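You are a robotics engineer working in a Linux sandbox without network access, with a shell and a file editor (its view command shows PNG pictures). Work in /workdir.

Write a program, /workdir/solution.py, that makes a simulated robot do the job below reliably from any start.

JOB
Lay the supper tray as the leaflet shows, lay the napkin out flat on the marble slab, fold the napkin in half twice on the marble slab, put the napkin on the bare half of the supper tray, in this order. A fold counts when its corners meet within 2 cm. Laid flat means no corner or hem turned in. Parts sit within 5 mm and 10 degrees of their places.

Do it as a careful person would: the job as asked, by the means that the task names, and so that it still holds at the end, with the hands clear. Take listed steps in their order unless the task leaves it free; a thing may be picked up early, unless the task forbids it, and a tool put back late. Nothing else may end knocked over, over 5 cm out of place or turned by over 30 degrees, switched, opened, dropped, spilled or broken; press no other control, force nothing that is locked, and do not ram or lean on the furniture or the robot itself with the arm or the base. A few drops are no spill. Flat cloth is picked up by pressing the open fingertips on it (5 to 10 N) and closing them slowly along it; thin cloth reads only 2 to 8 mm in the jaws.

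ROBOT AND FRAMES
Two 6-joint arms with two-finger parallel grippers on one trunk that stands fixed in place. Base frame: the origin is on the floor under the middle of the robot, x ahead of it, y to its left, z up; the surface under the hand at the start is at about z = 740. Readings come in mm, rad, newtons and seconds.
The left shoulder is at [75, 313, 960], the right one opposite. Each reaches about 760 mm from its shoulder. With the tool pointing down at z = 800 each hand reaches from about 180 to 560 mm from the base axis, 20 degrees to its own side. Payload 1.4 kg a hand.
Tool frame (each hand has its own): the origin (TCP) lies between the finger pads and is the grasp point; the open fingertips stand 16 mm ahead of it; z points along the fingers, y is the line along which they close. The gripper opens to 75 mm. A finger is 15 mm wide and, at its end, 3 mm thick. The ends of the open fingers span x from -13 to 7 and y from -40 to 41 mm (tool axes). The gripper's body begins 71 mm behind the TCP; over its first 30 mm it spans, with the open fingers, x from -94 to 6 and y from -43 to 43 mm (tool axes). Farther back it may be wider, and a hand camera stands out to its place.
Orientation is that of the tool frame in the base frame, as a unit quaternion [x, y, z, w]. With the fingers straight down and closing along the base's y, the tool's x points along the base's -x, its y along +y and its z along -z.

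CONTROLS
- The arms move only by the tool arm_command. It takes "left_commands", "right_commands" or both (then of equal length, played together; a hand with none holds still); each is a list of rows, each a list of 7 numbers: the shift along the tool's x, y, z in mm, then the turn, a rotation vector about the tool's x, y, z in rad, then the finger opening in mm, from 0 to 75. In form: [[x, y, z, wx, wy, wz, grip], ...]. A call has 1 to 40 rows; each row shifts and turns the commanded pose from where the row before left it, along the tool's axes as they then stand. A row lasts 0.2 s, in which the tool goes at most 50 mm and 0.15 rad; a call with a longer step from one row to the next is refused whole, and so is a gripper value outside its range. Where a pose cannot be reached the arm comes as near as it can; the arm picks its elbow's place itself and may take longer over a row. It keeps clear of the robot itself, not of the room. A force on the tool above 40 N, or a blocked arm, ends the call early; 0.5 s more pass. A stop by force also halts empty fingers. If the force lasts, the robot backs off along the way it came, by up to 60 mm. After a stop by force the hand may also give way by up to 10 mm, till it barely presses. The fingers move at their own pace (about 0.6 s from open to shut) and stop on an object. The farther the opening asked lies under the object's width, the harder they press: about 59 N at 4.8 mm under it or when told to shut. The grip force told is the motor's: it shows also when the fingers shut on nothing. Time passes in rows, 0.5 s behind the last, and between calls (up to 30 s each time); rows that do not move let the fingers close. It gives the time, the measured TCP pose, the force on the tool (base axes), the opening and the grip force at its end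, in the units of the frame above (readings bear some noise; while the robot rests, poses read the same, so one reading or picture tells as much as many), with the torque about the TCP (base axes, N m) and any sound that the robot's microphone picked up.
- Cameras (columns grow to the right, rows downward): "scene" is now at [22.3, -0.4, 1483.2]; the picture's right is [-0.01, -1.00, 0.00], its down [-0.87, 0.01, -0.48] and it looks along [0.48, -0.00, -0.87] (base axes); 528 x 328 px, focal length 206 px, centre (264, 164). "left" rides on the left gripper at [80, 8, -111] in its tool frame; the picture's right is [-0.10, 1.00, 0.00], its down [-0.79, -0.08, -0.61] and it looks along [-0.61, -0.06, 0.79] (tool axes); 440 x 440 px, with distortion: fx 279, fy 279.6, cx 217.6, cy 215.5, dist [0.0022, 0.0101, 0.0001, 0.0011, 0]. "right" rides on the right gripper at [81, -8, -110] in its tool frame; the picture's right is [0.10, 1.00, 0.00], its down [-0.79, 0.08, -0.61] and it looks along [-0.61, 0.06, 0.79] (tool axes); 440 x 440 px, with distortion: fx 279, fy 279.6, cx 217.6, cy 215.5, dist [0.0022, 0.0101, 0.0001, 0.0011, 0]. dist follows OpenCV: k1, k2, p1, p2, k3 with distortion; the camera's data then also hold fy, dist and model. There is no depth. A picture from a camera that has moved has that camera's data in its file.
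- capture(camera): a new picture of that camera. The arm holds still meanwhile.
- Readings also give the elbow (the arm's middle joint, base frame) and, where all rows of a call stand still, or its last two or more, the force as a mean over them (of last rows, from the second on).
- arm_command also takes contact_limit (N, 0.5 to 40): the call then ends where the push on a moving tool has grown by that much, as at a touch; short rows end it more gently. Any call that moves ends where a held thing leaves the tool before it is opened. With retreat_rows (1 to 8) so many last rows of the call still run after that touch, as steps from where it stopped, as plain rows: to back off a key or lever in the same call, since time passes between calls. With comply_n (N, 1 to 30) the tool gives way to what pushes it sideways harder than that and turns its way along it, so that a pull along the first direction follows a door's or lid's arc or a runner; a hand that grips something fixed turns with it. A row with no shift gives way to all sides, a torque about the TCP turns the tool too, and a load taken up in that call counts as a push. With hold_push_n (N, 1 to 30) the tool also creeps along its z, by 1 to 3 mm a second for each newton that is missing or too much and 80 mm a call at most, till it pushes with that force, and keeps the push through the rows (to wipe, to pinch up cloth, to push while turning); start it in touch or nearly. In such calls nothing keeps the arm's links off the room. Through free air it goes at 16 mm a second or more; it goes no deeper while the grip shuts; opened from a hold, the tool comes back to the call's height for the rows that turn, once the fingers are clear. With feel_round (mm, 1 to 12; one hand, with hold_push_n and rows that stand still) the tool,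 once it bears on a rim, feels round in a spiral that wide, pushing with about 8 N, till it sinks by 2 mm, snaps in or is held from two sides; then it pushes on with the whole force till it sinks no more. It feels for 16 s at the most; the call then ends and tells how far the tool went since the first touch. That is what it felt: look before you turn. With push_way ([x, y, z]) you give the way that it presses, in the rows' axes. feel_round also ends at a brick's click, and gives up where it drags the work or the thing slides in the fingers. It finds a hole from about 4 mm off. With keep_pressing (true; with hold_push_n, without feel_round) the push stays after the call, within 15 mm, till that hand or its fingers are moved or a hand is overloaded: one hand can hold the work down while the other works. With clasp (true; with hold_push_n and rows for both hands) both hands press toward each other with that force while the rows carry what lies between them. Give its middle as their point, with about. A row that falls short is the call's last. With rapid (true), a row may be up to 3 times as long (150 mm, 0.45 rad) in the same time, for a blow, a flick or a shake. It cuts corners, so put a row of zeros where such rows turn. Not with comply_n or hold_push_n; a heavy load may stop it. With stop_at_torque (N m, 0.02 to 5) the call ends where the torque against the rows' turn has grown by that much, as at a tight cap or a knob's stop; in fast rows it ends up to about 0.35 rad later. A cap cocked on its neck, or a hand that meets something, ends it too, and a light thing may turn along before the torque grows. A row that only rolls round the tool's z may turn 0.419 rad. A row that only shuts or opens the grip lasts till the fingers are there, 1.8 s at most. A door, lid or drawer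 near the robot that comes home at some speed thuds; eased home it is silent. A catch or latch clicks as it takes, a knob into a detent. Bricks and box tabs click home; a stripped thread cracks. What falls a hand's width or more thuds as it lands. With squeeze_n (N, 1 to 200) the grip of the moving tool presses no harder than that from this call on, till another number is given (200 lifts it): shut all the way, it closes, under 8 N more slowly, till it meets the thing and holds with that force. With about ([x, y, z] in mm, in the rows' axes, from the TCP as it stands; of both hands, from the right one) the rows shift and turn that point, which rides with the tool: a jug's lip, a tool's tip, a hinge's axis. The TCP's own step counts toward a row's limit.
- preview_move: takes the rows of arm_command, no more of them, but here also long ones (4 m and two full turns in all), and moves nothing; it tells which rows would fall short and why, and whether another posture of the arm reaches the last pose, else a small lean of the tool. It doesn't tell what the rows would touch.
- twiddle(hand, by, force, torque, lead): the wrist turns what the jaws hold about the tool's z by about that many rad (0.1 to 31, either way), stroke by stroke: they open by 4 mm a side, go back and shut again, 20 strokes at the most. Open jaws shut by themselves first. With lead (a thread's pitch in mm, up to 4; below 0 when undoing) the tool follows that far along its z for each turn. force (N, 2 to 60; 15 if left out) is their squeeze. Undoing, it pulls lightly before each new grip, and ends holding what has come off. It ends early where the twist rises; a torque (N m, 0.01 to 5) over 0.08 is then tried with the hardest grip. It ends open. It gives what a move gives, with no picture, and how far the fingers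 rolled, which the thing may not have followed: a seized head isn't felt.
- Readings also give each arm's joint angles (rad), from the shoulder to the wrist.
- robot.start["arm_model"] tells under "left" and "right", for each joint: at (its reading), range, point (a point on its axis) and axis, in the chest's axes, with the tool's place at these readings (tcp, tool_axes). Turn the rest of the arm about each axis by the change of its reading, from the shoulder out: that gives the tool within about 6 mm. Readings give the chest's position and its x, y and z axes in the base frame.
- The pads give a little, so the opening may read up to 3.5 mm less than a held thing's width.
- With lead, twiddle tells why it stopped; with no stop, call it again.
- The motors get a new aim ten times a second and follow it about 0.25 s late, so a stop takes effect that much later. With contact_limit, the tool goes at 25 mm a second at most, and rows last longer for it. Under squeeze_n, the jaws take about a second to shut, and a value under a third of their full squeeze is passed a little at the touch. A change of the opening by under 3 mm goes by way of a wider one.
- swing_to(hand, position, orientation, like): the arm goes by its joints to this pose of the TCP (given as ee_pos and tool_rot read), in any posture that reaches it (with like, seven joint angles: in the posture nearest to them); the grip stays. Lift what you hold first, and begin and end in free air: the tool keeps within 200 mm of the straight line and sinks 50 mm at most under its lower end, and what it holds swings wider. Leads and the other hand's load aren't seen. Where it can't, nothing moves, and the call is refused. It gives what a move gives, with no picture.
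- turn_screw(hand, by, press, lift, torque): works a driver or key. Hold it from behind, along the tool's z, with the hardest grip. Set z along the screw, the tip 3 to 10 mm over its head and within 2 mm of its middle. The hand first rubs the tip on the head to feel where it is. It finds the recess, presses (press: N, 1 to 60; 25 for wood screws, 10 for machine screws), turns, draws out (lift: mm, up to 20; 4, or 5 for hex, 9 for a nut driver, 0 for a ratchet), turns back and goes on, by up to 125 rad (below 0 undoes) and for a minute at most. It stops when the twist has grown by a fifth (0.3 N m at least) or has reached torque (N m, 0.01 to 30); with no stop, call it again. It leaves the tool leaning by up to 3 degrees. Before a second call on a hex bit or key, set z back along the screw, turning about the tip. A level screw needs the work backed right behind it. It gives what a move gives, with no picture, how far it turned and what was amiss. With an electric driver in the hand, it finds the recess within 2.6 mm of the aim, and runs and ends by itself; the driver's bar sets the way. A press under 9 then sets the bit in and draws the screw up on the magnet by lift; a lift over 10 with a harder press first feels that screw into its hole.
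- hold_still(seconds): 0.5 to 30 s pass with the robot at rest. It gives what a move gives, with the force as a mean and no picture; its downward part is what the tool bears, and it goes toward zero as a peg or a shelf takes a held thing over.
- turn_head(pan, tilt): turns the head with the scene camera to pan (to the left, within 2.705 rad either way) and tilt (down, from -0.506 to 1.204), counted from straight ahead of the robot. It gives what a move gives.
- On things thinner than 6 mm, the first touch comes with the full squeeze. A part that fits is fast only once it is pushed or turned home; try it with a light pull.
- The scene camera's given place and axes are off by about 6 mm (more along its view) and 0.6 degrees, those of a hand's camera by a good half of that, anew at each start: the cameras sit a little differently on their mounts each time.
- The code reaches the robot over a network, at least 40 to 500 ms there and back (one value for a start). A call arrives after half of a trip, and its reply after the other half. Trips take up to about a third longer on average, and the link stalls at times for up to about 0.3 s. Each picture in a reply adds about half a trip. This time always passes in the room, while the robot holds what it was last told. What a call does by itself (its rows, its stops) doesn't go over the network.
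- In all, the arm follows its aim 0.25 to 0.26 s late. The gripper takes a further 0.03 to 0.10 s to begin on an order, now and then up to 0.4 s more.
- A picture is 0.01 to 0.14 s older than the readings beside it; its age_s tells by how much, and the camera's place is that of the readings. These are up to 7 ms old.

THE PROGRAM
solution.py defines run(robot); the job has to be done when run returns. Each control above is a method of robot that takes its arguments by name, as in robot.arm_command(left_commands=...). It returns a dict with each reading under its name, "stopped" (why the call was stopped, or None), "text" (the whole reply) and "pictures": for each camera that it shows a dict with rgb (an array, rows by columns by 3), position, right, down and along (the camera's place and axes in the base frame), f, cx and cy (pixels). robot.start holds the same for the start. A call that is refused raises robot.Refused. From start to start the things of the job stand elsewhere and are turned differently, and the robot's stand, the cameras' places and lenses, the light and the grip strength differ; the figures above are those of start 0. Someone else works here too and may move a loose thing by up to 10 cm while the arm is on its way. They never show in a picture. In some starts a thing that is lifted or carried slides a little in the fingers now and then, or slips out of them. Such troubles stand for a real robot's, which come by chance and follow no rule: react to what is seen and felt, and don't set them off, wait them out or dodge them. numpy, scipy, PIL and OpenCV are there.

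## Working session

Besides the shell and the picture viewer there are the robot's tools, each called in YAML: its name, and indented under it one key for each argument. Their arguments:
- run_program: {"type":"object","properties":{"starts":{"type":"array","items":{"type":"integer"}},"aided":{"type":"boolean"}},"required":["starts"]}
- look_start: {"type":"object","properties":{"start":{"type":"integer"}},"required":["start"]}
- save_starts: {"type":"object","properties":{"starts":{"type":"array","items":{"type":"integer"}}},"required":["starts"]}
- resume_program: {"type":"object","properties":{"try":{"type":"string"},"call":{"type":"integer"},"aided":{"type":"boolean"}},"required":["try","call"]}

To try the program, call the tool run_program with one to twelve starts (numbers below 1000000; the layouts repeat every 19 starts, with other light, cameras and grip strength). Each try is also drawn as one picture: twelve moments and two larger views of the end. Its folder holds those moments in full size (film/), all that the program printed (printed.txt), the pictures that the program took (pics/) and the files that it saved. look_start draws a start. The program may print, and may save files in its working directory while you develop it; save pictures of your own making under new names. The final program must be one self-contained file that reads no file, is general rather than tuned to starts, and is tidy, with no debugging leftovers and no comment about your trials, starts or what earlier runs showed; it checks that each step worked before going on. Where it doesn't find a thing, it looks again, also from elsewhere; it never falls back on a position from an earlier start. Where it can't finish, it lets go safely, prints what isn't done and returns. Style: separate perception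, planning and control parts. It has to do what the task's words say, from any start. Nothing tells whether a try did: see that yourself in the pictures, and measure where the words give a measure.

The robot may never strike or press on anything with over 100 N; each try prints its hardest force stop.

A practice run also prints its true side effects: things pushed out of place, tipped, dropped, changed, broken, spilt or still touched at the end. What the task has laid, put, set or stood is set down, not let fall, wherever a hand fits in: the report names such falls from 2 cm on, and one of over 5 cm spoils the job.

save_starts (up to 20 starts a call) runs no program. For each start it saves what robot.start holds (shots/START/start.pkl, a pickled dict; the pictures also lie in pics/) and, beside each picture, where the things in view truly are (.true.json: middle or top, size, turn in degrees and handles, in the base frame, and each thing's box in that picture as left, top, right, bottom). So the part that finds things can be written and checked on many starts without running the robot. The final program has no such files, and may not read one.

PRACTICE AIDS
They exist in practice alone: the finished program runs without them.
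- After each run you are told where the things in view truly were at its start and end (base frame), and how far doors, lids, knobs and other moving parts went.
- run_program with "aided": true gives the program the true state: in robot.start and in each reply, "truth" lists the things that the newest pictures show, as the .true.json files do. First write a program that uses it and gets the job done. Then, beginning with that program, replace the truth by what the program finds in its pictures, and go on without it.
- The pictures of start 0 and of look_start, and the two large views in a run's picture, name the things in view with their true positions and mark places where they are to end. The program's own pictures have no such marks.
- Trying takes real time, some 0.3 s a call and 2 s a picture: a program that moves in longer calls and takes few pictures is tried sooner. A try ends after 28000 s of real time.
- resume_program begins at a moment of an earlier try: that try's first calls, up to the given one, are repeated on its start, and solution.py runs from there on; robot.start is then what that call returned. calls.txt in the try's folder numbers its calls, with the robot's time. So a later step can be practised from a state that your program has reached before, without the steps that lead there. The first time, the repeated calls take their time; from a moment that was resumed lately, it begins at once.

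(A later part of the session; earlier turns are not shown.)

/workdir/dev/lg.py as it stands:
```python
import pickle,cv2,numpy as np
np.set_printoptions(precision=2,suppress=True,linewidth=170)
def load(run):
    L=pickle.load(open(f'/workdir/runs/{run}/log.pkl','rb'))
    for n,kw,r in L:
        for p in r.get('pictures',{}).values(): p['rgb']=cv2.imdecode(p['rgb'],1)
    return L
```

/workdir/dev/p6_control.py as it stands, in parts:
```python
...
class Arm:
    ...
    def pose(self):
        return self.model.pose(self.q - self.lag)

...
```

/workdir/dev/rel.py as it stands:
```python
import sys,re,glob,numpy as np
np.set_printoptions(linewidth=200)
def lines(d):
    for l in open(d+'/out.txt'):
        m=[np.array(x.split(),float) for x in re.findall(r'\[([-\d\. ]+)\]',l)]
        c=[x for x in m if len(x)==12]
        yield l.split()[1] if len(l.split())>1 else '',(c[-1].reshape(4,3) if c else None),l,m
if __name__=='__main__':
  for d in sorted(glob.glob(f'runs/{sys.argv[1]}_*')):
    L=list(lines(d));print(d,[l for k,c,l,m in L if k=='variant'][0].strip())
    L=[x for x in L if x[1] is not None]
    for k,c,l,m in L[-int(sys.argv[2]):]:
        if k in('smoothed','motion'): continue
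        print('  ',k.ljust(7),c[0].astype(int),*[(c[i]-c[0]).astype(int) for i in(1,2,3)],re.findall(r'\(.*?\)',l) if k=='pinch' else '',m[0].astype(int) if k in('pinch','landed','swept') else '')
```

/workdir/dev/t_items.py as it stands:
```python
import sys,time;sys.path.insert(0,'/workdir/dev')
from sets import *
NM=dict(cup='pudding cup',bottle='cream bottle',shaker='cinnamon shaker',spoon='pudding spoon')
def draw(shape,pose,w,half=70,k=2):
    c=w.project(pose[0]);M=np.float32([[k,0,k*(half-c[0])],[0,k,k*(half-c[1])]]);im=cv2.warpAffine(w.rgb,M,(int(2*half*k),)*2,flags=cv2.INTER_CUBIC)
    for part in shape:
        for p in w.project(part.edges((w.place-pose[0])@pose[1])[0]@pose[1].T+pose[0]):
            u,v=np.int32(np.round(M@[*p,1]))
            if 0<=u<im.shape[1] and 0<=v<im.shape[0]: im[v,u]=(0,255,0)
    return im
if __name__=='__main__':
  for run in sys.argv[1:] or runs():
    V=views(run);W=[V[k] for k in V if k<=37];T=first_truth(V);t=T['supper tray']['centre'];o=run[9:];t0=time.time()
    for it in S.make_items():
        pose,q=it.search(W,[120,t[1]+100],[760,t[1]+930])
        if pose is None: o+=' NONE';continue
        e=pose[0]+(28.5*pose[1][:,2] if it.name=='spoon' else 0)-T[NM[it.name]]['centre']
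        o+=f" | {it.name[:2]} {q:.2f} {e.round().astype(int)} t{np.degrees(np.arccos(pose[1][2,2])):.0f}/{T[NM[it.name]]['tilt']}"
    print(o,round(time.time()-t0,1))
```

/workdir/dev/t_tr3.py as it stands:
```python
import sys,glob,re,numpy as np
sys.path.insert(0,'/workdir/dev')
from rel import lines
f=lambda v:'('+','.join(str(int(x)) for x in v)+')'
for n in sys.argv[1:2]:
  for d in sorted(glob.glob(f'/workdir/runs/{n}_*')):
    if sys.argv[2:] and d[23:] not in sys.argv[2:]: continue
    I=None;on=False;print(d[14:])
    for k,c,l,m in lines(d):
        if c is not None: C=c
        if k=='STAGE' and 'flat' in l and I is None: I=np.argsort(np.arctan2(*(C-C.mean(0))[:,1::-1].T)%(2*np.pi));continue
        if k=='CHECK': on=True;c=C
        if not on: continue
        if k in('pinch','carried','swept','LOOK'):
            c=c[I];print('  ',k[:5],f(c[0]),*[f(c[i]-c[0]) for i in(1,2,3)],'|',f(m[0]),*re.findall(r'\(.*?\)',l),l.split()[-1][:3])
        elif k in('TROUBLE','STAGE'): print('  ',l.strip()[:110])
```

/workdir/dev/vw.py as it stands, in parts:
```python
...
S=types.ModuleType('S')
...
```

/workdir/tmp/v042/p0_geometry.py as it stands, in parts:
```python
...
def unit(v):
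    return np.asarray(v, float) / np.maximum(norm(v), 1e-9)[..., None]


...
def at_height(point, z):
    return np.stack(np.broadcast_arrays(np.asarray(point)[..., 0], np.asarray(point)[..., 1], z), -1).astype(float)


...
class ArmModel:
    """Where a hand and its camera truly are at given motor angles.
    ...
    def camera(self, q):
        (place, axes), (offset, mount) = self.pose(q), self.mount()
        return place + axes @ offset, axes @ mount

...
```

```bash
cd /workdir && cat dev/p1_views.py | sed -n 60,271p
```

```text
    def locate(self):
        self.tool = self.model.pose(self.q + self.slack)
        self.place, self.axes = self.model.camera(self.q + self.slack)

    def shift(self, offset):
        self.place, self.tool = self.place + offset, (self.tool[0] + offset, self.tool[1])

    def project(self, points):
        return self.pixels((np.asarray(points) - self.place) @ self.axes)

    def pixels(self, local):
        depth = np.maximum(local[..., 2], 1.0)
        x, y = local[..., 0] / depth, local[..., 1] / depth
        k1, k2, p1, p2 = self.dist[:4]
        r2 = x * x + y * y
        near = r2 < 4
        radial = 1 + near * (k1 * r2 + k2 * r2 * r2)
        u = x * radial + near * (2 * p1 * x * y + p2 * (r2 + 2 * x * x))
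        v = y * radial + near * (p1 * (r2 + 2 * y * y) + 2 * p2 * x * y)
        return np.stack([u, v], -1) * self.matrix.diagonal()[:2] + self.matrix[:2, 2]

    def local_rays(self, pixels):
        flat = cv2.undistortPoints(np.array(pixels, float).reshape(-1, 1, 2), self.matrix, self.dist)
        return np.c_[flat.reshape(-1, 2), np.ones(len(flat))].reshape(np.shape(pixels)[:-1] + (3,))

    def on_level(self, pixels, z=TABLE_Z):
        rays = self.local_rays(pixels) @ self.axes.T
        return self.place + rays * ((z - self.place[2]) / np.minimum(rays[..., 2:], -1e-3))

    @cached_property
    def shows(self):
        """For each colour, how likely each pixel is of it."""
        warmth, redness = self.warmth - self.model.white[0], self.redness - self.model.white[1]
        odds = np.float32([(1 + ((warmth - w) / dw) ** 2 / 4 + ((redness - r) / dr) ** 2 / 4) ** -3
                           for w, r, dw, dr in self.COLOURS.values()])
        shares = dict(zip(self.COLOURS, odds / odds.sum(0)))
        lit = np.clip(blur(self.rgb[..., 1], 0.7) / 30 - 1, 0, 1)
        shares["blue"] += 0.5 * (1 - lit) * shares["white"]
        shares["white"] *= lit
        shares["glossy"] = shares["white"] + 0.6 * shares["pale"] + 0.3 * shares["wood"]     # it mirrors the wood
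        shares["brown"] += shares["tray"] * np.clip(1 - 3 * cv2.blur(shares["tray"], (91, 91)), 0, 0.8)    # unless it is the tray
        return shares

    @cached_property
    def clear(self):
        return self.free(4)

    def free(self, margin=2):
        """1 where the picture shows something else than the own gripper."""
        mask = np.zeros(self.rgb.shape[:2], np.uint8)
        for hull in hand_hulls(self.opening):
            pixels = self.project(hull @ self.tool[1].T + self.tool[0])
            cv2.fillConvexPoly(mask, cv2.convexHull(np.int32(np.round(pixels))), 1)
        return 1 - cv2.dilate(mask, disc(margin))


def mosaic(views, points, layer):
    """A layer's values at the points, each from the view that sees it best, and which points are seen at all."""
    values, best = 0.0, np.zeros(points.shape[:-1])
    for view in views:
        pixels, rays = view.project(points), view.place - points
        merit = (sample(np.float32(view.free(8)), pixels) > 0.99) * rays[..., 2] ** 2 / norm(rays) ** 3
        more = sample(layer(view), pixels)
        values = np.where((merit > best).reshape(best.shape + (1,) * (more.ndim - best.ndim)), more, values)
        best = np.maximum(best, merit)
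    return values, best > 0


def find_white(views):
    """Warmth and redness that the marble has for this camera."""
    tints = np.concatenate([np.dstack([v.warmth, v.redness])[(v.clear > 0) & (v.rgb[..., 1] > 100)] for v in views])
    white = np.array([0.17, -0.03])
    for width in (0.2, 0.12, 0.08):
        white = np.median(tints[(np.abs(tints - white) < width).all(1)], 0)
    return np.float32(white)


def find_fingertips(views):
    """Pixels of the two open fingertips: the fingers stay dark while the background changes."""
    zoom = 4
    bright = np.max([blur(v.rgb[..., 0], 0.6) for v in views], 0)
    view, tips = views[0], []
    for side in (-1, 1):
        tip = (FINGERTIP + [0, view.opening / 2, 0]) * [1, side, 1]
        left, top = np.int32(view.project(view.tool[0] + view.tool[1] @ tip)) - 30
        patch = cv2.resize(bright[top:top + 80, left:left + 60], None, fx=zoom, fy=zoom, interpolation=cv2.INTER_CUBIC)
        labels, _ = ndimage.label(patch < (np.percentile(patch, 4) + np.percentile(patch, 65)) / 2)
        rows, columns = np.nonzero(labels == np.bincount(labels[-1], minlength=2)[1:].argmax() + 1)
        if len(rows) > 1000 and rows.min() > 0:
            pixel = np.array([columns[rows < rows.min() + 10].mean() + 0.5, rows.min()]) / zoom - 0.5
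            tips.append((tip, view.local_rays(pixel + [left, top])))
    return tips


class Calibration:
    """Finds both arms' errors from the table's texture in overlapping pictures, and from the fingertips."""

    SLACK = np.radians([0.12, 0.05, 0.05, 0.1, 0.12, 0.12])
    COUNT = len(ArmModel.SPREAD)

    def __init__(self, models):
        self.models, self.views, self.tips = list(models), [], {}
        self.features, self.pairs, self.rays = [], [], []
        self.decks = []     # boxes whose tops lie above the table
        self.sift = cv2.SIFT_create(1200, contrastThreshold=0.01)

    def add(self, view):
        middle = view.on_level([220, 130])
        grid = Grid(np.maximum(middle[:2] - 380, [150, -2000]), np.minimum(middle[:2] + 380, [800, 2000]))
        if min(grid.shape) < 100:
            return
        points = grid.points()
        pixels = view.project(points)
        smooth = blur(view.rgb, 1.5)
        red = (smooth[..., 0] > 1.9 * smooth[..., 1]) & (smooth[..., 2] > 0.55 * smooth[..., 1])
        usable = view.free(16) & (cv2.dilate(np.uint8(red | (smooth.max(2) < 50)), disc(7)) == 0)
        mask = (sample(usable, pixels) > 0) & (np.linalg.norm(points - view.place, axis=2) < 2 * (view.place[2] - TABLE_Z))
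        grey = sample(cv2.cvtColor(view.rgb, cv2.COLOR_RGB2GRAY), pixels)
        keys, codes = self.sift.detectAndCompute(grey, cv2.erode(np.uint8(mask), disc(5)))
        if len(keys) < 20:
            return
        places = grid.place([k.pt for k in keys])
        rays = view.local_rays(view.project(np.c_[places, np.full(len(places), TABLE_Z)]))
        for index, (other_places, other_rays, other_codes) in enumerate(self.features):
            found = np.array([(a.queryIdx, a.trainIdx) for a, b in cv2.BFMatcher().knnMatch(codes, other_codes, k=2)
                              if a.distance < 0.78 * b.distance
                              and np.abs(places[a.queryIdx] - other_places[a.trainIdx]).max() < 110])
            if len(found) >= 12:
                _, good = cv2.findHomography(places[found[:, 0]], other_places[found[:, 1]], cv2.RANSAC, 1.6)
                found = found[good.ravel() > 0]
            if len(found) >= 12:
                for a, b in found[::len(found) // 50 + 1]:
                    self.pairs.append((len(self.views), index))
                    self.rays.append((rays[a], other_rays[b]))
        self.views.append(view)
        self.features.append((places, rays, codes))

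    def solve(self, scales=(30, 15, 8, 4, 2, 1.2, 0.8, 0.6, 0.6, 0.6)):
        """Refines the errors; gives the median mismatch in pixels."""
        pairs, rays = np.array(self.pairs), np.array(self.rays)
        levels = self._levels(pairs, rays)
        pairs, rays, levels = [part[np.isfinite(levels)] for part in (pairs, rays, levels)]
        spread = np.concatenate([ArmModel.SPREAD] * 2 + [self.SLACK] * len(self.views))
        for scale in scales:
            state = np.concatenate([m.errors for m in self.models] + [v.slack for v in self.views])
            miss, jac = self._match_terms(pairs, rays, levels)
            weight = np.repeat(1 / (1 + (miss ** 2).sum(1) / scale ** 2), 2) / 0.6
            rows, misses = [jac * weight[:, None], np.diag(1 / spread)], [miss.ravel() * weight, state / spread]
            for index, model in enumerate(self.models):
                own, own_jac = numeric_jacobian(lambda errors: self._own_terms(model, errors), model.errors,
                                                1e-3 * ArmModel.SPREAD)
                rows.append(np.pad(own_jac, ((0, 0), (self.COUNT * index, len(state) - self.COUNT * (index + 1)))))
                misses.append(own)
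            rows = np.vstack(rows)
            state = state - np.linalg.solve(rows.T @ rows, rows.T @ np.concatenate(misses))
            for model, errors in zip(self.models, state[:2 * self.COUNT].reshape(2, -1)):
                model.errors = errors
            for view, slack in zip(self.views, state[2 * self.COUNT:].reshape(-1, 6)):
                view.slack = slack
                view.locate()
        return float(np.median(np.linalg.norm(miss, axis=1)))

    def _reach(self, pairs, rays, levels):
        """The cameras' places for each match, and the ways from there to its level."""
        origins = np.array([v.place for v in self.views])[pairs]
        ways = np.einsum("nkij,nkj->nki", np.array([v.axes for v in self.views])[pairs], rays)
        return origins, ways * (levels[:, None, None] - origins[..., 2:]) / ways[..., 2:]

    def _levels(self, pairs, rays):
        """The height of each matched point; NaN near the edge of a deck."""
        levels = np.full(len(pairs), TABLE_Z)
        points = sum(self._reach(pairs, rays, levels)).mean(1)
        for deck in self.decks:
            beyond = (np.abs((points - deck.middle) @ deck.axes) - deck.half)[:, :2].max(1)
            levels[beyond < 24] = np.nan
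            levels[beyond < -10] = deck.middle[2] + deck.half[2]
        return levels

    def _match_terms(self, pairs, rays, levels):
        """How far apart the two rays of each match meet the table, and the derivatives of that."""
        count = len(self.views)
        by_errors, by_slack = np.zeros((count, 6, 2, self.COUNT)), np.zeros((count, 6, count, 6))
        for index, view in enumerate(self.views):
            camera = view.model.camera_jacobian(view.q)
            by_errors[index, :, self.models.index(view.model)], by_slack[index, :, index] = camera, camera[:, :6]
        chain = np.c_[by_errors.reshape(6 * count, -1), by_slack.reshape(6 * count, -1)]
        origins, reach = self._reach(pairs, rays, levels)
        flatten = np.eye(3)[:2] - (reach[..., :2] / reach[..., 2:])[..., None] * UP
        local = np.concatenate([flatten, np.cross(reach[:, :, None], flatten)], -1)
        pixel = ((reach ** 2).sum(2) / -reach[..., 2]).mean(1) / self.views[0].matrix[0, 0]
        jac = np.zeros((len(pairs), 2, count, 6))
        jac[np.arange(len(pairs)), :, pairs[:, 0]] = local[:, 0]
        jac[np.arange(len(pairs)), :, pairs[:, 1]] = -local[:, 1]
        hits = (origins + reach)[..., :2]
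        jac = (jac / pixel[:, None, None, None]).reshape(-1, 6 * count) @ chain
        return (hits[:, 0] - hits[:, 1]) / pixel[:, None], jac

    def _own_terms(self, model, errors):
        """The fingertips show where they should, and the hand is near its reading at the start."""
        kept, model.errors = model.errors, errors
        terms = [(model.pose(model.kin.at)[0] - model.kin.tcp) / 5.0]
        place, axes = model.mount()
        for tip, ray in self.tips.get(model.side, []):
            local = (tip - place) @ axes
            terms.append((local[:2] / local[2] - ray[:2]) / 0.002)
        model.errors = kept
        return np.concatenate(terms)


def numeric_jacobian(function, x, steps):
    value = function(x)
    return value, np.array([(function(x + d) - value) / s for d, s in zip(np.diag(steps), steps)]).T
```

```bash
cd /workdir && cat dev/p5_a_itemplan.py dev/t_plan.py | cut -c1-220; grep -h "PLAN\| down \|TROUBLE" runs/049_*/out.txt runs/050_*/out.txt runs/047_*/out.txt runs/042_*/out.txt | awk '/PLAN/{if(p&&n>1)print p,n; p=$0;n=0} / down /{n++}' | cut -c1-140
```

```text
# ======================================================================================
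# Planning: hands on the items
# ======================================================================================

HOVER = 70.0


def ways_to_hold(item):
    """Poses of the tool in the item's axes, but for a spin about its z, and a cost for each."""
    rank, slant, depth = combinations(range(len(item.grips)), np.radians(np.arange(-150, 151, 7.5)), [0, 7, 12])
    axes = tool_axes(0 * slant, slant)
    places = np.outer(np.take(item.grips, rank), UP) - apply(axes, np.c_[depth / 3 - 3, 0 * depth, depth])
    end_on = np.abs(np.cos(slant + 0.6)) > 0.93     # the hand's camera would hardly see how it sits
    return (places, axes), 0.05 * rank + (depth / 15) ** 3 + 0.8 * end_on


def hold_options(model, item, pose, holds, opening, solids):
    """For each hold on the item at this pose: the cost of its best spin, and the motor angles from hovering down."""
    angles = np.arange(0, 360, 7.5) if item.stands else np.add.outer([0, 180], [-10, -5, 0, 5, 10]).ravel()
    spins = pose[1] @ about(UP, np.radians(angles))
    places, axes = pose[0] + apply(spins, holds[0][:, None]), spins @ holds[1][:, None]
    costs, stops = np.full(axes.shape[:2], np.inf), np.zeros(axes.shape[:2] + (3, 6))
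    chosen = np.argwhere((np.abs(axes[..., 2, 1]) < 0.72) & (axes[..., 2, 2] < -0.5))
    places, axes = places[tuple(chosen.T)], axes[tuple(chosen.T)]
    rise = unit(UP - axes[:, 2, 1:2] * axes[..., 1])
    q, good = model.solve(places[:, None] + rise[:, None] * np.c_[[HOVER, 25, 0]], axes[:, None])
    q, axes, chosen = q[good.all(1)], axes[good.all(1)], tuple(chosen[good.all(1)].T)
    if len(q):
        near = [Box([400, 0, TABLE_Z - 53], [900, 1500, 50])]
        near += [solid for solid in solids if solid.distance(pose[0]) < (420 if max(solid.half) > 200 else 190)]
        room = arm_clearance(model, q, opening, near).min(1)
        strain = np.maximum(0.3 - np.minimum(q - model.kin.low, model.kin.high - q), 0).sum(2).max(1)
        costs[chosen] = (np.where(room > 2.5, np.maximum(12 - room, 0) / 12, np.inf) + strain + 0.05 * q[:, -1, 5] ** 2
                         + 1.5 * np.maximum(0.9 - q[:, -1, 2], 0) + 2 * np.abs(axes[:, 2, 1]) + 1.5 * (1 + axes[:, 2, 2]))
        stops[chosen] = q
    best = np.arange(len(costs)), costs.argmin(1)
    return costs[best], stops[best]


def plan_transfer(models, item, goal, resting_places, solids):
    """The first leg of the cheapest way to the goal, on which the item may be set down and taken anew.

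    Gives the arm's number, the opening, the motor angles for taking the item, and the pose to set it down in."""
    holds, hold_costs = ways_to_hold(item)
    openings = np.minimum(2 * item.radius + np.array([22, 10]), 75)
    standing = [(spot - item.ends[0] * UP, np.eye(3)) for spot in resting_places if item.stands]
    lying_down = [(spot + (item.radius if item.stands else 5) * UP, lying(yaw))
                  for spot in resting_places[:3] for yaw in np.arange(8) * np.pi / 4]
    poses, costs = [], []
    for more, enough in (([item.pose, goal], 2.2), (standing, 6), (lying_down[:8], 6), (lying_down[8:], np.inf)):
        costs += [[[hold_options(model, item, pose, holds, opening, solids)[0] + 0.5 * narrow
                    for narrow, opening in enumerate(openings[:1] if poses else openings)] for model in models] for pose in more]
        poses += more
        least = np.array([np.min(cost, 1) for cost in costs])
        legs = least[:, None] + least + hold_costs + 1
        lengths, following = dijkstra(legs.min((2, 3)), indices=1, return_predecessors=True)
        if lengths[0] < enough:
            arm, hold = np.unravel_index(legs[0, following[0]].argmin(), legs.shape[2:])
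            opening = openings[np.argmin(costs[0][arm], 0)[hold]]
            return arm, opening, hold_options(models[arm], item, item.pose, holds, opening, solids)[1][hold], poses[following[0]]
    raise Trouble(f"the {item.name} can't be taken where it is")


def plan_setting_down(model, item, held, target, solids):
    """Motor angles from hovering down, for an item whose pose in the tool's axes is held; it may lean a little."""
    leans = np.radians([0, -3, 3, -7, 7])
    axes = held[1].T @ about([0, 1, 0], leans)
    costs, stops = hold_options(model, item, target, (-axes @ held[0], axes), 2 * item.radius + 8, solids)
    if np.isinf(costs).all():
        raise Trouble(f"the {item.name} can't be set down as it is held")
    return stops[(costs + 15 * np.abs(leans)).argmin()]


def plan_close_view(model, now, point, earlier, screens, room):
    """Motor angles for a close, slanting look at a point, from another side than the earlier views."""
    yaw, tilt, aside, far = combinations(np.radians(np.arange(0, 360, 15.0)), np.radians(np.arange(-30, 46, 10.0)),
                                         [-0.5, -0.25, 0, 0.25, 0.5], [215, 250, 300])
    offset, mount = model.mount()
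    axes = about(way(yaw), aside) @ tool_axes(yaw, tilt)
    rays = axes @ mount @ unit([0, -0.35, 1])
    q, good = model.solve(point - far[:, None] * rays - axes @ offset, axes)
    q, rays = q[good], rays[good]
    cost = np.abs(np.arcsin(-rays[:, 2]) - 1) + far[good] / 300 + 0.1 * np.abs(q - now).max(1)
    cost += sum(2 * np.maximum(0.7 - norm(rays - unit(point - view.place)), 0) for view in earlier)
    cost += 0.5 * (clearance(point - rays[:, None] * np.arange(40, 140, 20)[:, None], 15, screens) < 0)
    q = q[np.argsort(cost)[:400]]
    return q[room(q) > 14]
# offline: transfer plans from true poses
import sys,time,json;sys.path.insert(0,'/workdir/dev')
from t_items import *
def world(n):
    st=pickle.load(open(f'/workdir/shots/{n}/start.pkl','rb'));T={}
    for k in(n+19,n):
        for f in glob.glob(f'/workdir/shots/{k}/pics/*.true.json'): T.update({t['name']:t for t in json.load(open(f))['things']})
    H=S.Hands(types.SimpleNamespace(start=st));W=S.TrayWork.__new__(S.TrayWork);W.hands=H;W.items=S.make_items();t=np.array(T['supper tray']['centre']);b=T['serving board'];Z=lambda d:S.about(S.UP,np.radians(d))
    lf=T.get('supper tray leaflet',dict(centre=[822,192,873],yaw=-76) if n==9 else dict(centre=t+[350,300,121],yaw=-90))
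    W.table=types.SimpleNamespace(slab=S.Box(t+[15,330,-12],[200,200,0]),board=S.Box(np.array(b['centre'])-[0,0,5],[135,80,5],Z(b['yaw']+90)),leaflet=S.Box(lf['centre']+Z(lf['yaw']+90)@[-28,0,0],[148,210,1],Z(lf['yaw']+9
    W.tray=S.Tray(S.Box(t,[1,1,1]),W.items);W.napkin=S.Box(t+[-30,305,-12],[110,95,60])
    for it in W.items:
        d=T.get(NM[it.name],dict(centre=[171,486,780],tilt=0,yaw=0));c=np.array(d['centre'],float)
        it.pose=(c+28.5*S.way(np.radians(d['yaw'])),S.lying(np.radians(d['yaw']+180))) if not it.stands else (c,S.lying(np.radians(d['yaw']+{(9,'bottle'):90,(11,'shaker'):90,(15,'bottle'):90}.get((n,it.name),-90)))) if d
    return W
def chain(W,it):
    o=it.name[:2]+':';goal=W.tray.seat(it);M=[a.model for a in W.hands.both]
    for _ in range(5):
        W.note_solids(it)
        try: k,op,st,tg=S.plan_transfer(M,it,goal,W.resting_places(it),W.hands.solids)
        except S.Trouble: o+='FAIL';break
        tool=M[k].pose(st[-1]);z=np.degrees(np.arcsin(tool[1][2]));o+=f"{'LR'[k]}({-z[0]:.0f},{z[1]:.0f}{',n' if op<min(2*it.radius+15,74) else ''})"
        try:
            s2=S.plan_setting_down(M[k],it,S.compose(S.inverse(tool),it.pose),tg,W.hands.solids);held=S.compose(S.inverse(tool),it.pose);a=W.hands.both[k]
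            W.note_solids();S.free_path(M[k],W.hands.polar(a,20,280,975),st[0],W.hands.room(a,op,True),40);W.note_solids(it)
            a.load=S.Balls(held[0]+np.outer(np.linspace(*it.ends,6),held[1][:,2]),max(it.radius,12));S.free_path(M[k],st[0],s2[0],W.hands.room(a,2*it.radius,True),40)
        except S.Trouble as e: o+=f'<{e}>'
        W.hands.both[k].load=None;it.pose=tg
        if tg is goal: break
        o+=f"[{tg[0][0]:.0f},{tg[0][1]:.0f}{'' if tg[1][2,2]>.7 else ',y%d'%np.degrees(S.heading(tg[1][:,2]))}]"
    it.pose=goal;return o
if __name__=='__main__':
  for n in map(int,sys.argv[1:]):
    W=world(n);t0=time.time();print(n,*[chain(W,it) for it in W.items],round(time.time()-t0),flush=True)
126 PLAN shaker left 52.6 True [469.  -67.1 777. ] [ 0. -0.  1.] [-0.4 -0.  -0.9] 2
47 PLAN cup left 75.0 True [476.6  10.5 772.9] [0. 0. 1.] [-0.3  0.  -1. ] 2
107 PLAN shaker left 52.6 True [ 476.2 -122.1  775.9] [ 0. -0.  1.] [-0.6  0.  -0.8] 4
181 PLAN spoon right 34 True [414.3 -68.  762.4] [0. 1. 0.] [-0.1  0.  -1. ] 3
47 PLAN cup left 75.0 True [576.6   7.8 775.6] [0. 0. 1.] [-0.5  0.  -0.9] 2
138 PLAN shaker right 52.6 True [ 582.6 -131.   777.3] [ 0. -0.  1.] [ 0.5  0.  -0.9] 8
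180 PLAN spoon right 34 True [ 412.1 -115.9  762.8] [-0.  1.  0.] [ 0.1 -0.  -1. ] 2
127 PLAN shaker left 52.6 True [ 475.7 -117.1  776.8] [0. 0. 1.] [-0.5 -0.  -0.9] 6
193 PLAN spoon right 34 True [ 412.8 -163.6  762.8] [ 0.  1. -0.] [-0.1  0.  -1. ] 2
198 PLAN spoon right 34 True [465.1 -18.5 762.4] [-0.  1.  0.] [-0.2 -0.  -1. ] 2
79 PLAN bottle left 60 True [ 473.3 -101.4  788.1] [0. 0. 1.] [-0.5 -0.  -0.9] 3
197 PLAN spoon right 34 True [ 408.5 -109.6  763. ] [-0.  1. -0.] [ 0. -0. -1.] 2
76 PLAN bottle left 60 True [ 476.7 -105.4  787.4] [0. 0. 1.] [-0.5 -0.  -0.9] 2
47 PLAN cup left 75.0 True [472.5  23.1 772.2] [ 0. -0.  1.] [-0.3 -0.  -1. ] 3
47 PLAN cup left 75.0 True [469.6 -33.1 772.5] [0. 0. 1.] [-0.   0.1 -1. ] 3
122 PLAN cup right 75.0 True [525.2 -84.3 772.9] [0. 0. 1.] [ 0.6 -0.  -0.8] 8
228 PLAN cup right 75.0 True [525.1 -80.4 775.3] [ 0. -0.  1.] [-0.4 -0.  -0.9] 2
47 PLAN cup left 75.0 True [472.7 -31.1 772.8] [ 0. -0.  1.] [-0.3 -0.  -1. ] 3
171 PLAN spoon right 34 True [ 412.2 -167.2  762.8] [0. 1. 0.] [-0.1 -0.  -1. ] 2
47 PLAN cup left 75.0 True [469.4 -27.  774.1] [ 0. -0.  1.] [-0.3 -0.  -1. ] 2
47 PLAN cup left 75.0 True [576.4   9.3 776.1] [-0.  0.  1.] [-0.5  0.  -0.9] 2
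233 PLAN spoon right 34 True [517.7 -77.  762. ] [0. 1. 0.] [-0.1 -0.1 -1. ] 5
47 PLAN cup left 75.0 True [523.7 -82.6 773.6] [-0.  0.  1.] [-0.6  0.  -0.8] 7
266 PLAN spoon right 34 True [ 465.2 -166.1  759.9] [-0.  1.  0.] [ 0.1 -0.  -1. ] 3
76 PLAN bottle left 60 True [ 477.4 -106.7  788.2] [0. 0. 1.] [-0.5 -0.  -0.9] 2
126 PLAN shaker right 52.6 True [ 476.8 -171.6  776.7] [ 0. -0.  1.] [ 0.5 -0.  -0.9] 8
47 PLAN cup left 75.0 True [472.5 -33.1 772.4] [ 0. -0.  1.] [-0.   0.1 -1. ] 2
216 PLAN spoon right 34 True [ 410.5 -115.2  762.7] [-0.  1.  0.] [ 0. -0. -1.] 2
149 PLAN shaker right 52.6 True [ 528.1 -223.5  776.7] [ 0. -0.  1.] [-0.1 -0.  -1. ] 2
211 PLAN spoon right 34 True [ 464.1 -165.9  762.7] [-0.  1.  0.] [ 0.  0. -1.] 2
```

```bash
cd /workdir && cat > dev/t_elev.py <<'E'
import sys,re,os;sys.path.insert(0,'/workdir/dev')
from vw import *
R=[]
for n in sys.argv[1:]:
  for d in sorted(glob.glob(f'/workdir/runs/{n}_*')):
    if not os.path.exists(d+'/log.pkl'): continue
    L=pickle.load(open(d+'/log.pkl','rb'));er=[kw for n,kw,r in L if n=='note:models'][-1]
    for p in L[0][2]['pictures'].values(): p['rgb']=cv2.imdecode(p['rgb'],1)
    M={s:S.ArmModel(L[0][2],s) for s in er};CC=[l for l in L if not l[0].startswith('note')]
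    for s in M: M[s].errors=er[s]['errors']
    cur=None
    for l in open(d+'/out.txt'):
        w=l.split()
        if ' found ' in l: ly=int(w[-1].split('/')[0])>45 if '/' in w[-1] else 0
        if ' PLAN ' in l: cur=[w[2],w[3],0,ly];first=True
        if ' down ' in l:
            cur[2]+=1
            if first:
                first=False;s=cur[1];i=int(w[0]);m=[np.array(x.split(),float) for x in re.findall(r'\[([-\d\. ]+)\]',l)]
                r=[c[2] for c in CC[:i+1] if s+'_joint angles' in c[2] and c[0]!='capture'][-1];q=np.array(r[s+'_joint angles'])[S.JOINTS];p,A=M[s].pose(q);c=M[s].camera(q)[0]
                v=S.unit(c-S.at_height(p,756));e=(m[1]-m[0]);h=S.unit(v*[1,1,0])
                R.append((np.degrees(np.arcsin(v[2])),e@h,e@np.cross([0,0,1],h),e[2],cur,d[14:17]+d[23:]))
R.sort(key=lambda r:r[0])
for r in R:
    if r[0]<48 or r[4][2]>2 or abs(r[1])>3: print(*np.round(r[:4],1),*r[4],r[5])
A=np.array([[*r[:4],r[4][2]] for r in R if r[4][0]!='spoon'])
for lo,hi in((0,35),(35,50),(50,60),(60,70),(70,80),(80,91)):
    G=A[(A[:,0]>=lo)&(A[:,0]<hi)];print(lo,len(G),G.mean(0).round(1),G.std(0).round(1))
E
python3 dev/t_elev.py 042 047 049 050 2>&1 | grep -v Warn
```

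```text
  G=A[(A[:,0]>=lo)&(A[:,0]<hi)];print(lo,len(G),G.mean(0).round(1),G.std(0).round(1))
  ret = um.true_divide(
  ret = _var(a, axis=axis, dtype=dtype, out=out, ddof=ddof,
  arrmean = um.true_divide(arrmean, div, out=arrmean,
  ret = um.true_divide(
4.3 10.8 -6.2 4.5 cup left 1 True 042118
5.1 -0.5 -0.5 1.0 bottle right 1 True 050432
5.2 -0.4 -0.0 0.9 bottle right 1 True 049413
5.3 -0.9 -0.2 2.8 bottle left 1 True 049416
5.6 -1.6 -1.0 1.7 bottle right 1 True 042129
6.0 -0.3 -1.1 0.2 bottle right 1 True 050433
6.4 4.9 0.3 -2.8 shaker right 8 True 049408
6.6 1.4 -0.6 0.9 bottle left 1 True 049408
8.2 -1.0 -0.4 6.6 bottle right 1 True 050421
8.6 1.8 -0.6 0.2 shaker right 1 True 042123
9.7 19.8 2.6 4.1 shaker right 1 True 050430
10.1 8.2 -1.0 0.3 shaker right 8 True 042126
11.2 0.4 0.1 0.7 bottle right 1 True 042118
11.6 3.5 -0.5 -0.2 shaker right 1 True 050421
11.8 -3.4 -0.5 2.5 bottle right 1 True 049402
12.3 2.5 -0.1 0.0 shaker right 1 True 049410
12.6 3.0 -0.1 0.0 shaker right 1 True 049402
12.9 3.0 0.2 0.5 shaker right 1 True 042125
14.5 -1.0 -0.3 0.8 bottle left 1 True 042123
18.8 16.3 -2.0 3.4 cup right 1 True 042118
18.8 -2.9 -0.1 -0.5 cup right 1 True 049401
20.7 -6.1 -1.1 -2.1 cup right 8 True 050434
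23.1 1.3 -0.5 0.2 bottle left 1 False 042130
24.9 -0.9 -0.7 0.0 cup left 1 False 042115
25.8 1.4 -0.4 -1.8 cup left 1 False 049416
26.4 0.6 0.4 0.1 bottle left 1 False 050434
27.0 1.0 -0.7 0.6 cup left 1 False 050419
27.3 -0.6 -0.1 -0.3 cup left 1 False 049410
29.1 4.5 0.3 2.4 shaker left 4 False 049406
29.3 1.1 -0.3 0.3 bottle left 1 False 042114
29.5 0.2 -0.1 2.2 bottle left 1 False 050436
29.8 0.6 0.1 1.2 bottle left 1 False 050418
29.9 -2.2 -0.8 -1.7 cup left 7 False 042125
33.7 0.5 -0.2 0.9 shaker right 1 False 049408
34.0 -1.1 -0.9 -0.6 cup left 1 False 049402
34.3 -1.7 -0.7 -0.6 cup left 2 False 049408
34.5 -1.7 -0.3 -1.3 bottle left 1 False 042119
34.6 -3.2 0.1 -2.4 bottle left 1 False 049412
34.6 1.0 -0.6 0.6 cup left 1 False 042114
34.6 0.2 -0.2 1.2 shaker left 1 False 050432
34.9 -2.6 -0.8 -0.4 cup left 1 False 049407
35.0 -1.9 -0.2 -0.2 bottle left 1 False 042132
35.0 -2.8 0.3 -2.5 bottle left 1 False 050423
35.4 -1.1 -0.7 -0.6 cup left 1 False 050421
35.5 -0.3 -0.4 0.0 bottle left 3 False 050424
35.5 -3.4 0.3 -2.0 bottle left 2 False 050430
35.5 1.9 -0.6 3.1 bottle left 1 False 049409
35.6 -0.1 -0.9 -0.3 cup left 2 False 042123
35.6 0.6 0.1 0.6 cup left 1 False 050418
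35.8 -2.2 0.1 -1.3 bottle left 1 False 042120
37.2 -3.3 -0.2 -1.8 bottle left 2 False 042126
37.4 2.3 -0.3 2.9 shaker left 6 False 049413
40.2 -1.9 -0.2 -0.4 cup left 1 False 050430
40.4 -1.0 0.2 0.7 bottle left 1 False 049406
40.6 2.3 -0.6 1.8 cup left 1 False 050423
40.8 -0.8 -0.1 -0.4 cup left 1 False 042119
41.4 -2.5 -0.9 -0.9 cup left 1 False 049412
41.9 0.5 -0.4 0.4 bottle left 1 False 049403
42.0 -0.5 -1.1 0.3 cup left 1 False 042126
42.8 -0.9 -0.5 0.7 cup right 2 False 050434
43.8 1.0 -0.8 -1.1 spoon right 1 True 042125
44.2 0.4 -0.5 -1.8 spoon right 1 True 049402
44.8 0.2 -0.9 0.0 cup left 2 False 042129
45.9 -0.4 -1.4 -0.5 cup left 3 False 050433
46.0 -1.8 -0.1 -1.0 bottle right 1 False 042115
46.4 1.0 -0.0 0.7 shaker left 2 False 049401
47.1 -0.4 -0.3 0.3 cup left 3 False 050436
47.1 -0.1 -0.9 0.3 cup left 1 False 049406
47.3 -1.2 -0.4 0.0 cup right 1 False 042130
47.3 -0.2 -0.6 -0.2 cup left 1 False 049409
47.5 -1.0 -0.1 0.3 bottle left 1 False 049401
47.7 1.7 -0.7 1.7 cup left 1 False 050424
47.8 -1.5 -0.4 -0.3 cup left 1 False 049413
47.8 -0.7 -0.9 0.1 cup left 2 False 049403
48.0 0.1 -0.5 -0.3 bottle right 1 False 050419
49.0 -1.8 -0.8 -0.9 cup left 3 False 050432
50.9 1.9 -0.6 -1.6 spoon right 5 True 042123
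51.7 3.5 -0.8 3.1 spoon right 1 True 042123
51.7 -0.4 -0.7 -1.1 spoon right 3 True 049406
59.4 3.9 -0.9 5.9 shaker right 1 False 042129
64.4 4.5 -0.6 4.0 spoon right 1 True 049401
65.9 1.1 -0.1 0.7 spoon right 3 True 042125
0 43 [20.3  1.2 -0.4  0.5  1.7] [11.1  4.8  1.1  1.9  2. ]
35 35 [43.1 -0.5 -0.5  0.1  1.6] [5.  1.4 0.4 1.1 1. ]
50 15 [56.4  1.7 -0.4  2.9  1.1] [3.  1.  0.4 1.6 0.2]
60 7 [61.5  0.5 -0.2  1.8  1. ] [1.1 1.  0.4 1.5 0. ]
70 0 [nan nan nan nan nan] [nan nan nan nan nan]
80 0 [nan nan nan nan nan] [nan nan nan nan nan]
```

```bash
cd /workdir && python3 dev/t_tr3.py 050 418 419 434 421 | cut -c1-120
```

```text
050_start418
   LOOK (435,351,1) (-12,3,0) (-11,2,1) (-8,-3,1) | (143,144,145,145) 775
   pinch (441,342,1) (-12,2,0) (-13,0,2) (-10,-8,1) | (327,234,12) (3.6, -42, 0) 774
   carri (433,321,1) (-12,2,0) (-13,-1,2) (-9,-8,1) | (328,213,39) 801
   carri (386,95,1) (-12,-1,0) (-14,-4,2) (-8,-10,1) | (294,-24,45) 805
   carri (370,-17,32) (-11,-5,-2) (-11,-10,-2) (-2,-13,-4) | (296,-144,44) 804
   carri (360,-75,9) (-12,-3,1) (-14,-8,2) (-6,-16,1) | (245,-193,20) 776
   swept (358,-78,9) (-12,-2,1) (-13,-7,2) (-4,-17,1) | (226,-214,24) 776
   LOOK (358,-80,9) (-12,-2,1) (-13,-7,2) (-4,-18,1) | (176,163,137,155) 776
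   375 STAGE tray [ -3.8 -12.   -4.6] [176.4 163.8 137.8 155.2]
050_start419
   LOOK (466,380,1) (-1,3,0) (6,2,0) (7,-6,0) | (146,145,154,146) 756
   pinch (468,355,1) (-1,3,1) (8,1,0) (8,-5,0) | (344,275,14) (2.6, -51, 0) 776
   carri (456,349,1) (0,3,1) (8,1,0) (9,-5,0) | (345,258,42) 803
   carri (424,85,1) (-1,2,1) (7,3,0) (10,-2,0) | (345,-24,50) 811
   carri (438,-40,22) (-1,2,1) (9,2,1) (12,-2,1) | (347,-142,49) 810
   carri (417,-99,9) (-1,1,1) (8,-2,0) (8,-6,1) | (297,-192,24) 785
   swept (412,-102,10) (0,2,0) (8,-1,0) (6,-9,1) | (275,-213,22) 773
   LOOK (413,-102,10) (-1,2,0) (7,-1,0) (5,-9,1) | (146,148,150,154) 772
   409 STAGE tray [ -3.  -25.5  -4.6] [146.5 148.1 150.2 154.8]
050_start421
   LOOK (462,460,1) (-2,4,0) (16,7,0) (17,6,0) | (147,138,162,135) 776
   pinch (459,457,1) (-1,4,0) (16,5,0) (17,4,0) | (358,345,9) (2.2, -45, 0) 775
   carri (443,443,1) (-2,3,0) (15,7,0) (16,6,0) | (359,326,37) 793
   carri (405,249,1) (-2,3,0) (14,9,0) (15,8,0) | (341,121,45) 800
   carri (390,133,22) (-2,2,1) (14,9,-2) (20,1,4) | (340,1,44) 799
   carri (386,77,9) (-2,3,0) (17,3,0) (20,-4,0) | (292,-50,20) 775
   swept (386,76,9) (-2,3,0) (17,3,0) (20,-4,0) | (271,-69,19) 767
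   LOOK (386,76,9) (-2,3,0) (17,3,0) (20,-4,0) | (140,143,163,154) 767
   415 STAGE tray [-3.8 -2.2 -7.6] [140.9 143.4 163.3 154. ]
050_start434
   LOOK (453,331,1) (-1,2,1) (3,1,1) (2,-2,2) | (147,140,145,140) 766
   pinch (452,330,1) (-1,1,0) (2,1,0) (0,-4,2) | (330,215,12) (1.8, -48, 0) 766
   carri (431,323,1) (-1,1,0) (2,1,1) (0,-5,2) | (332,193,39) 790
   carri (372,121,1) (-2,1,0) (1,2,1) (2,-4,2) | (346,-29,48) 798
   carri (371,3,9) (-2,-1,1) (1,1,1) (2,-6,5) | (346,-147,48) 796
   carri (388,-53,9) (-2,1,0) (2,1,2) (1,-6,3) | (297,-198,22) 771
   swept (388,-55,9) (-2,1,0) (2,0,2) (0,-8,3) | (275,-217,19) 771
   LOOK (388,-54,9) (-2,0,0) (2,0,2) (0,-8,3) | (171,175,163,128) 770
   586 STAGE tray [-7.   4.5 -6.1] [171.3 175.8 163.1 129. ]
```

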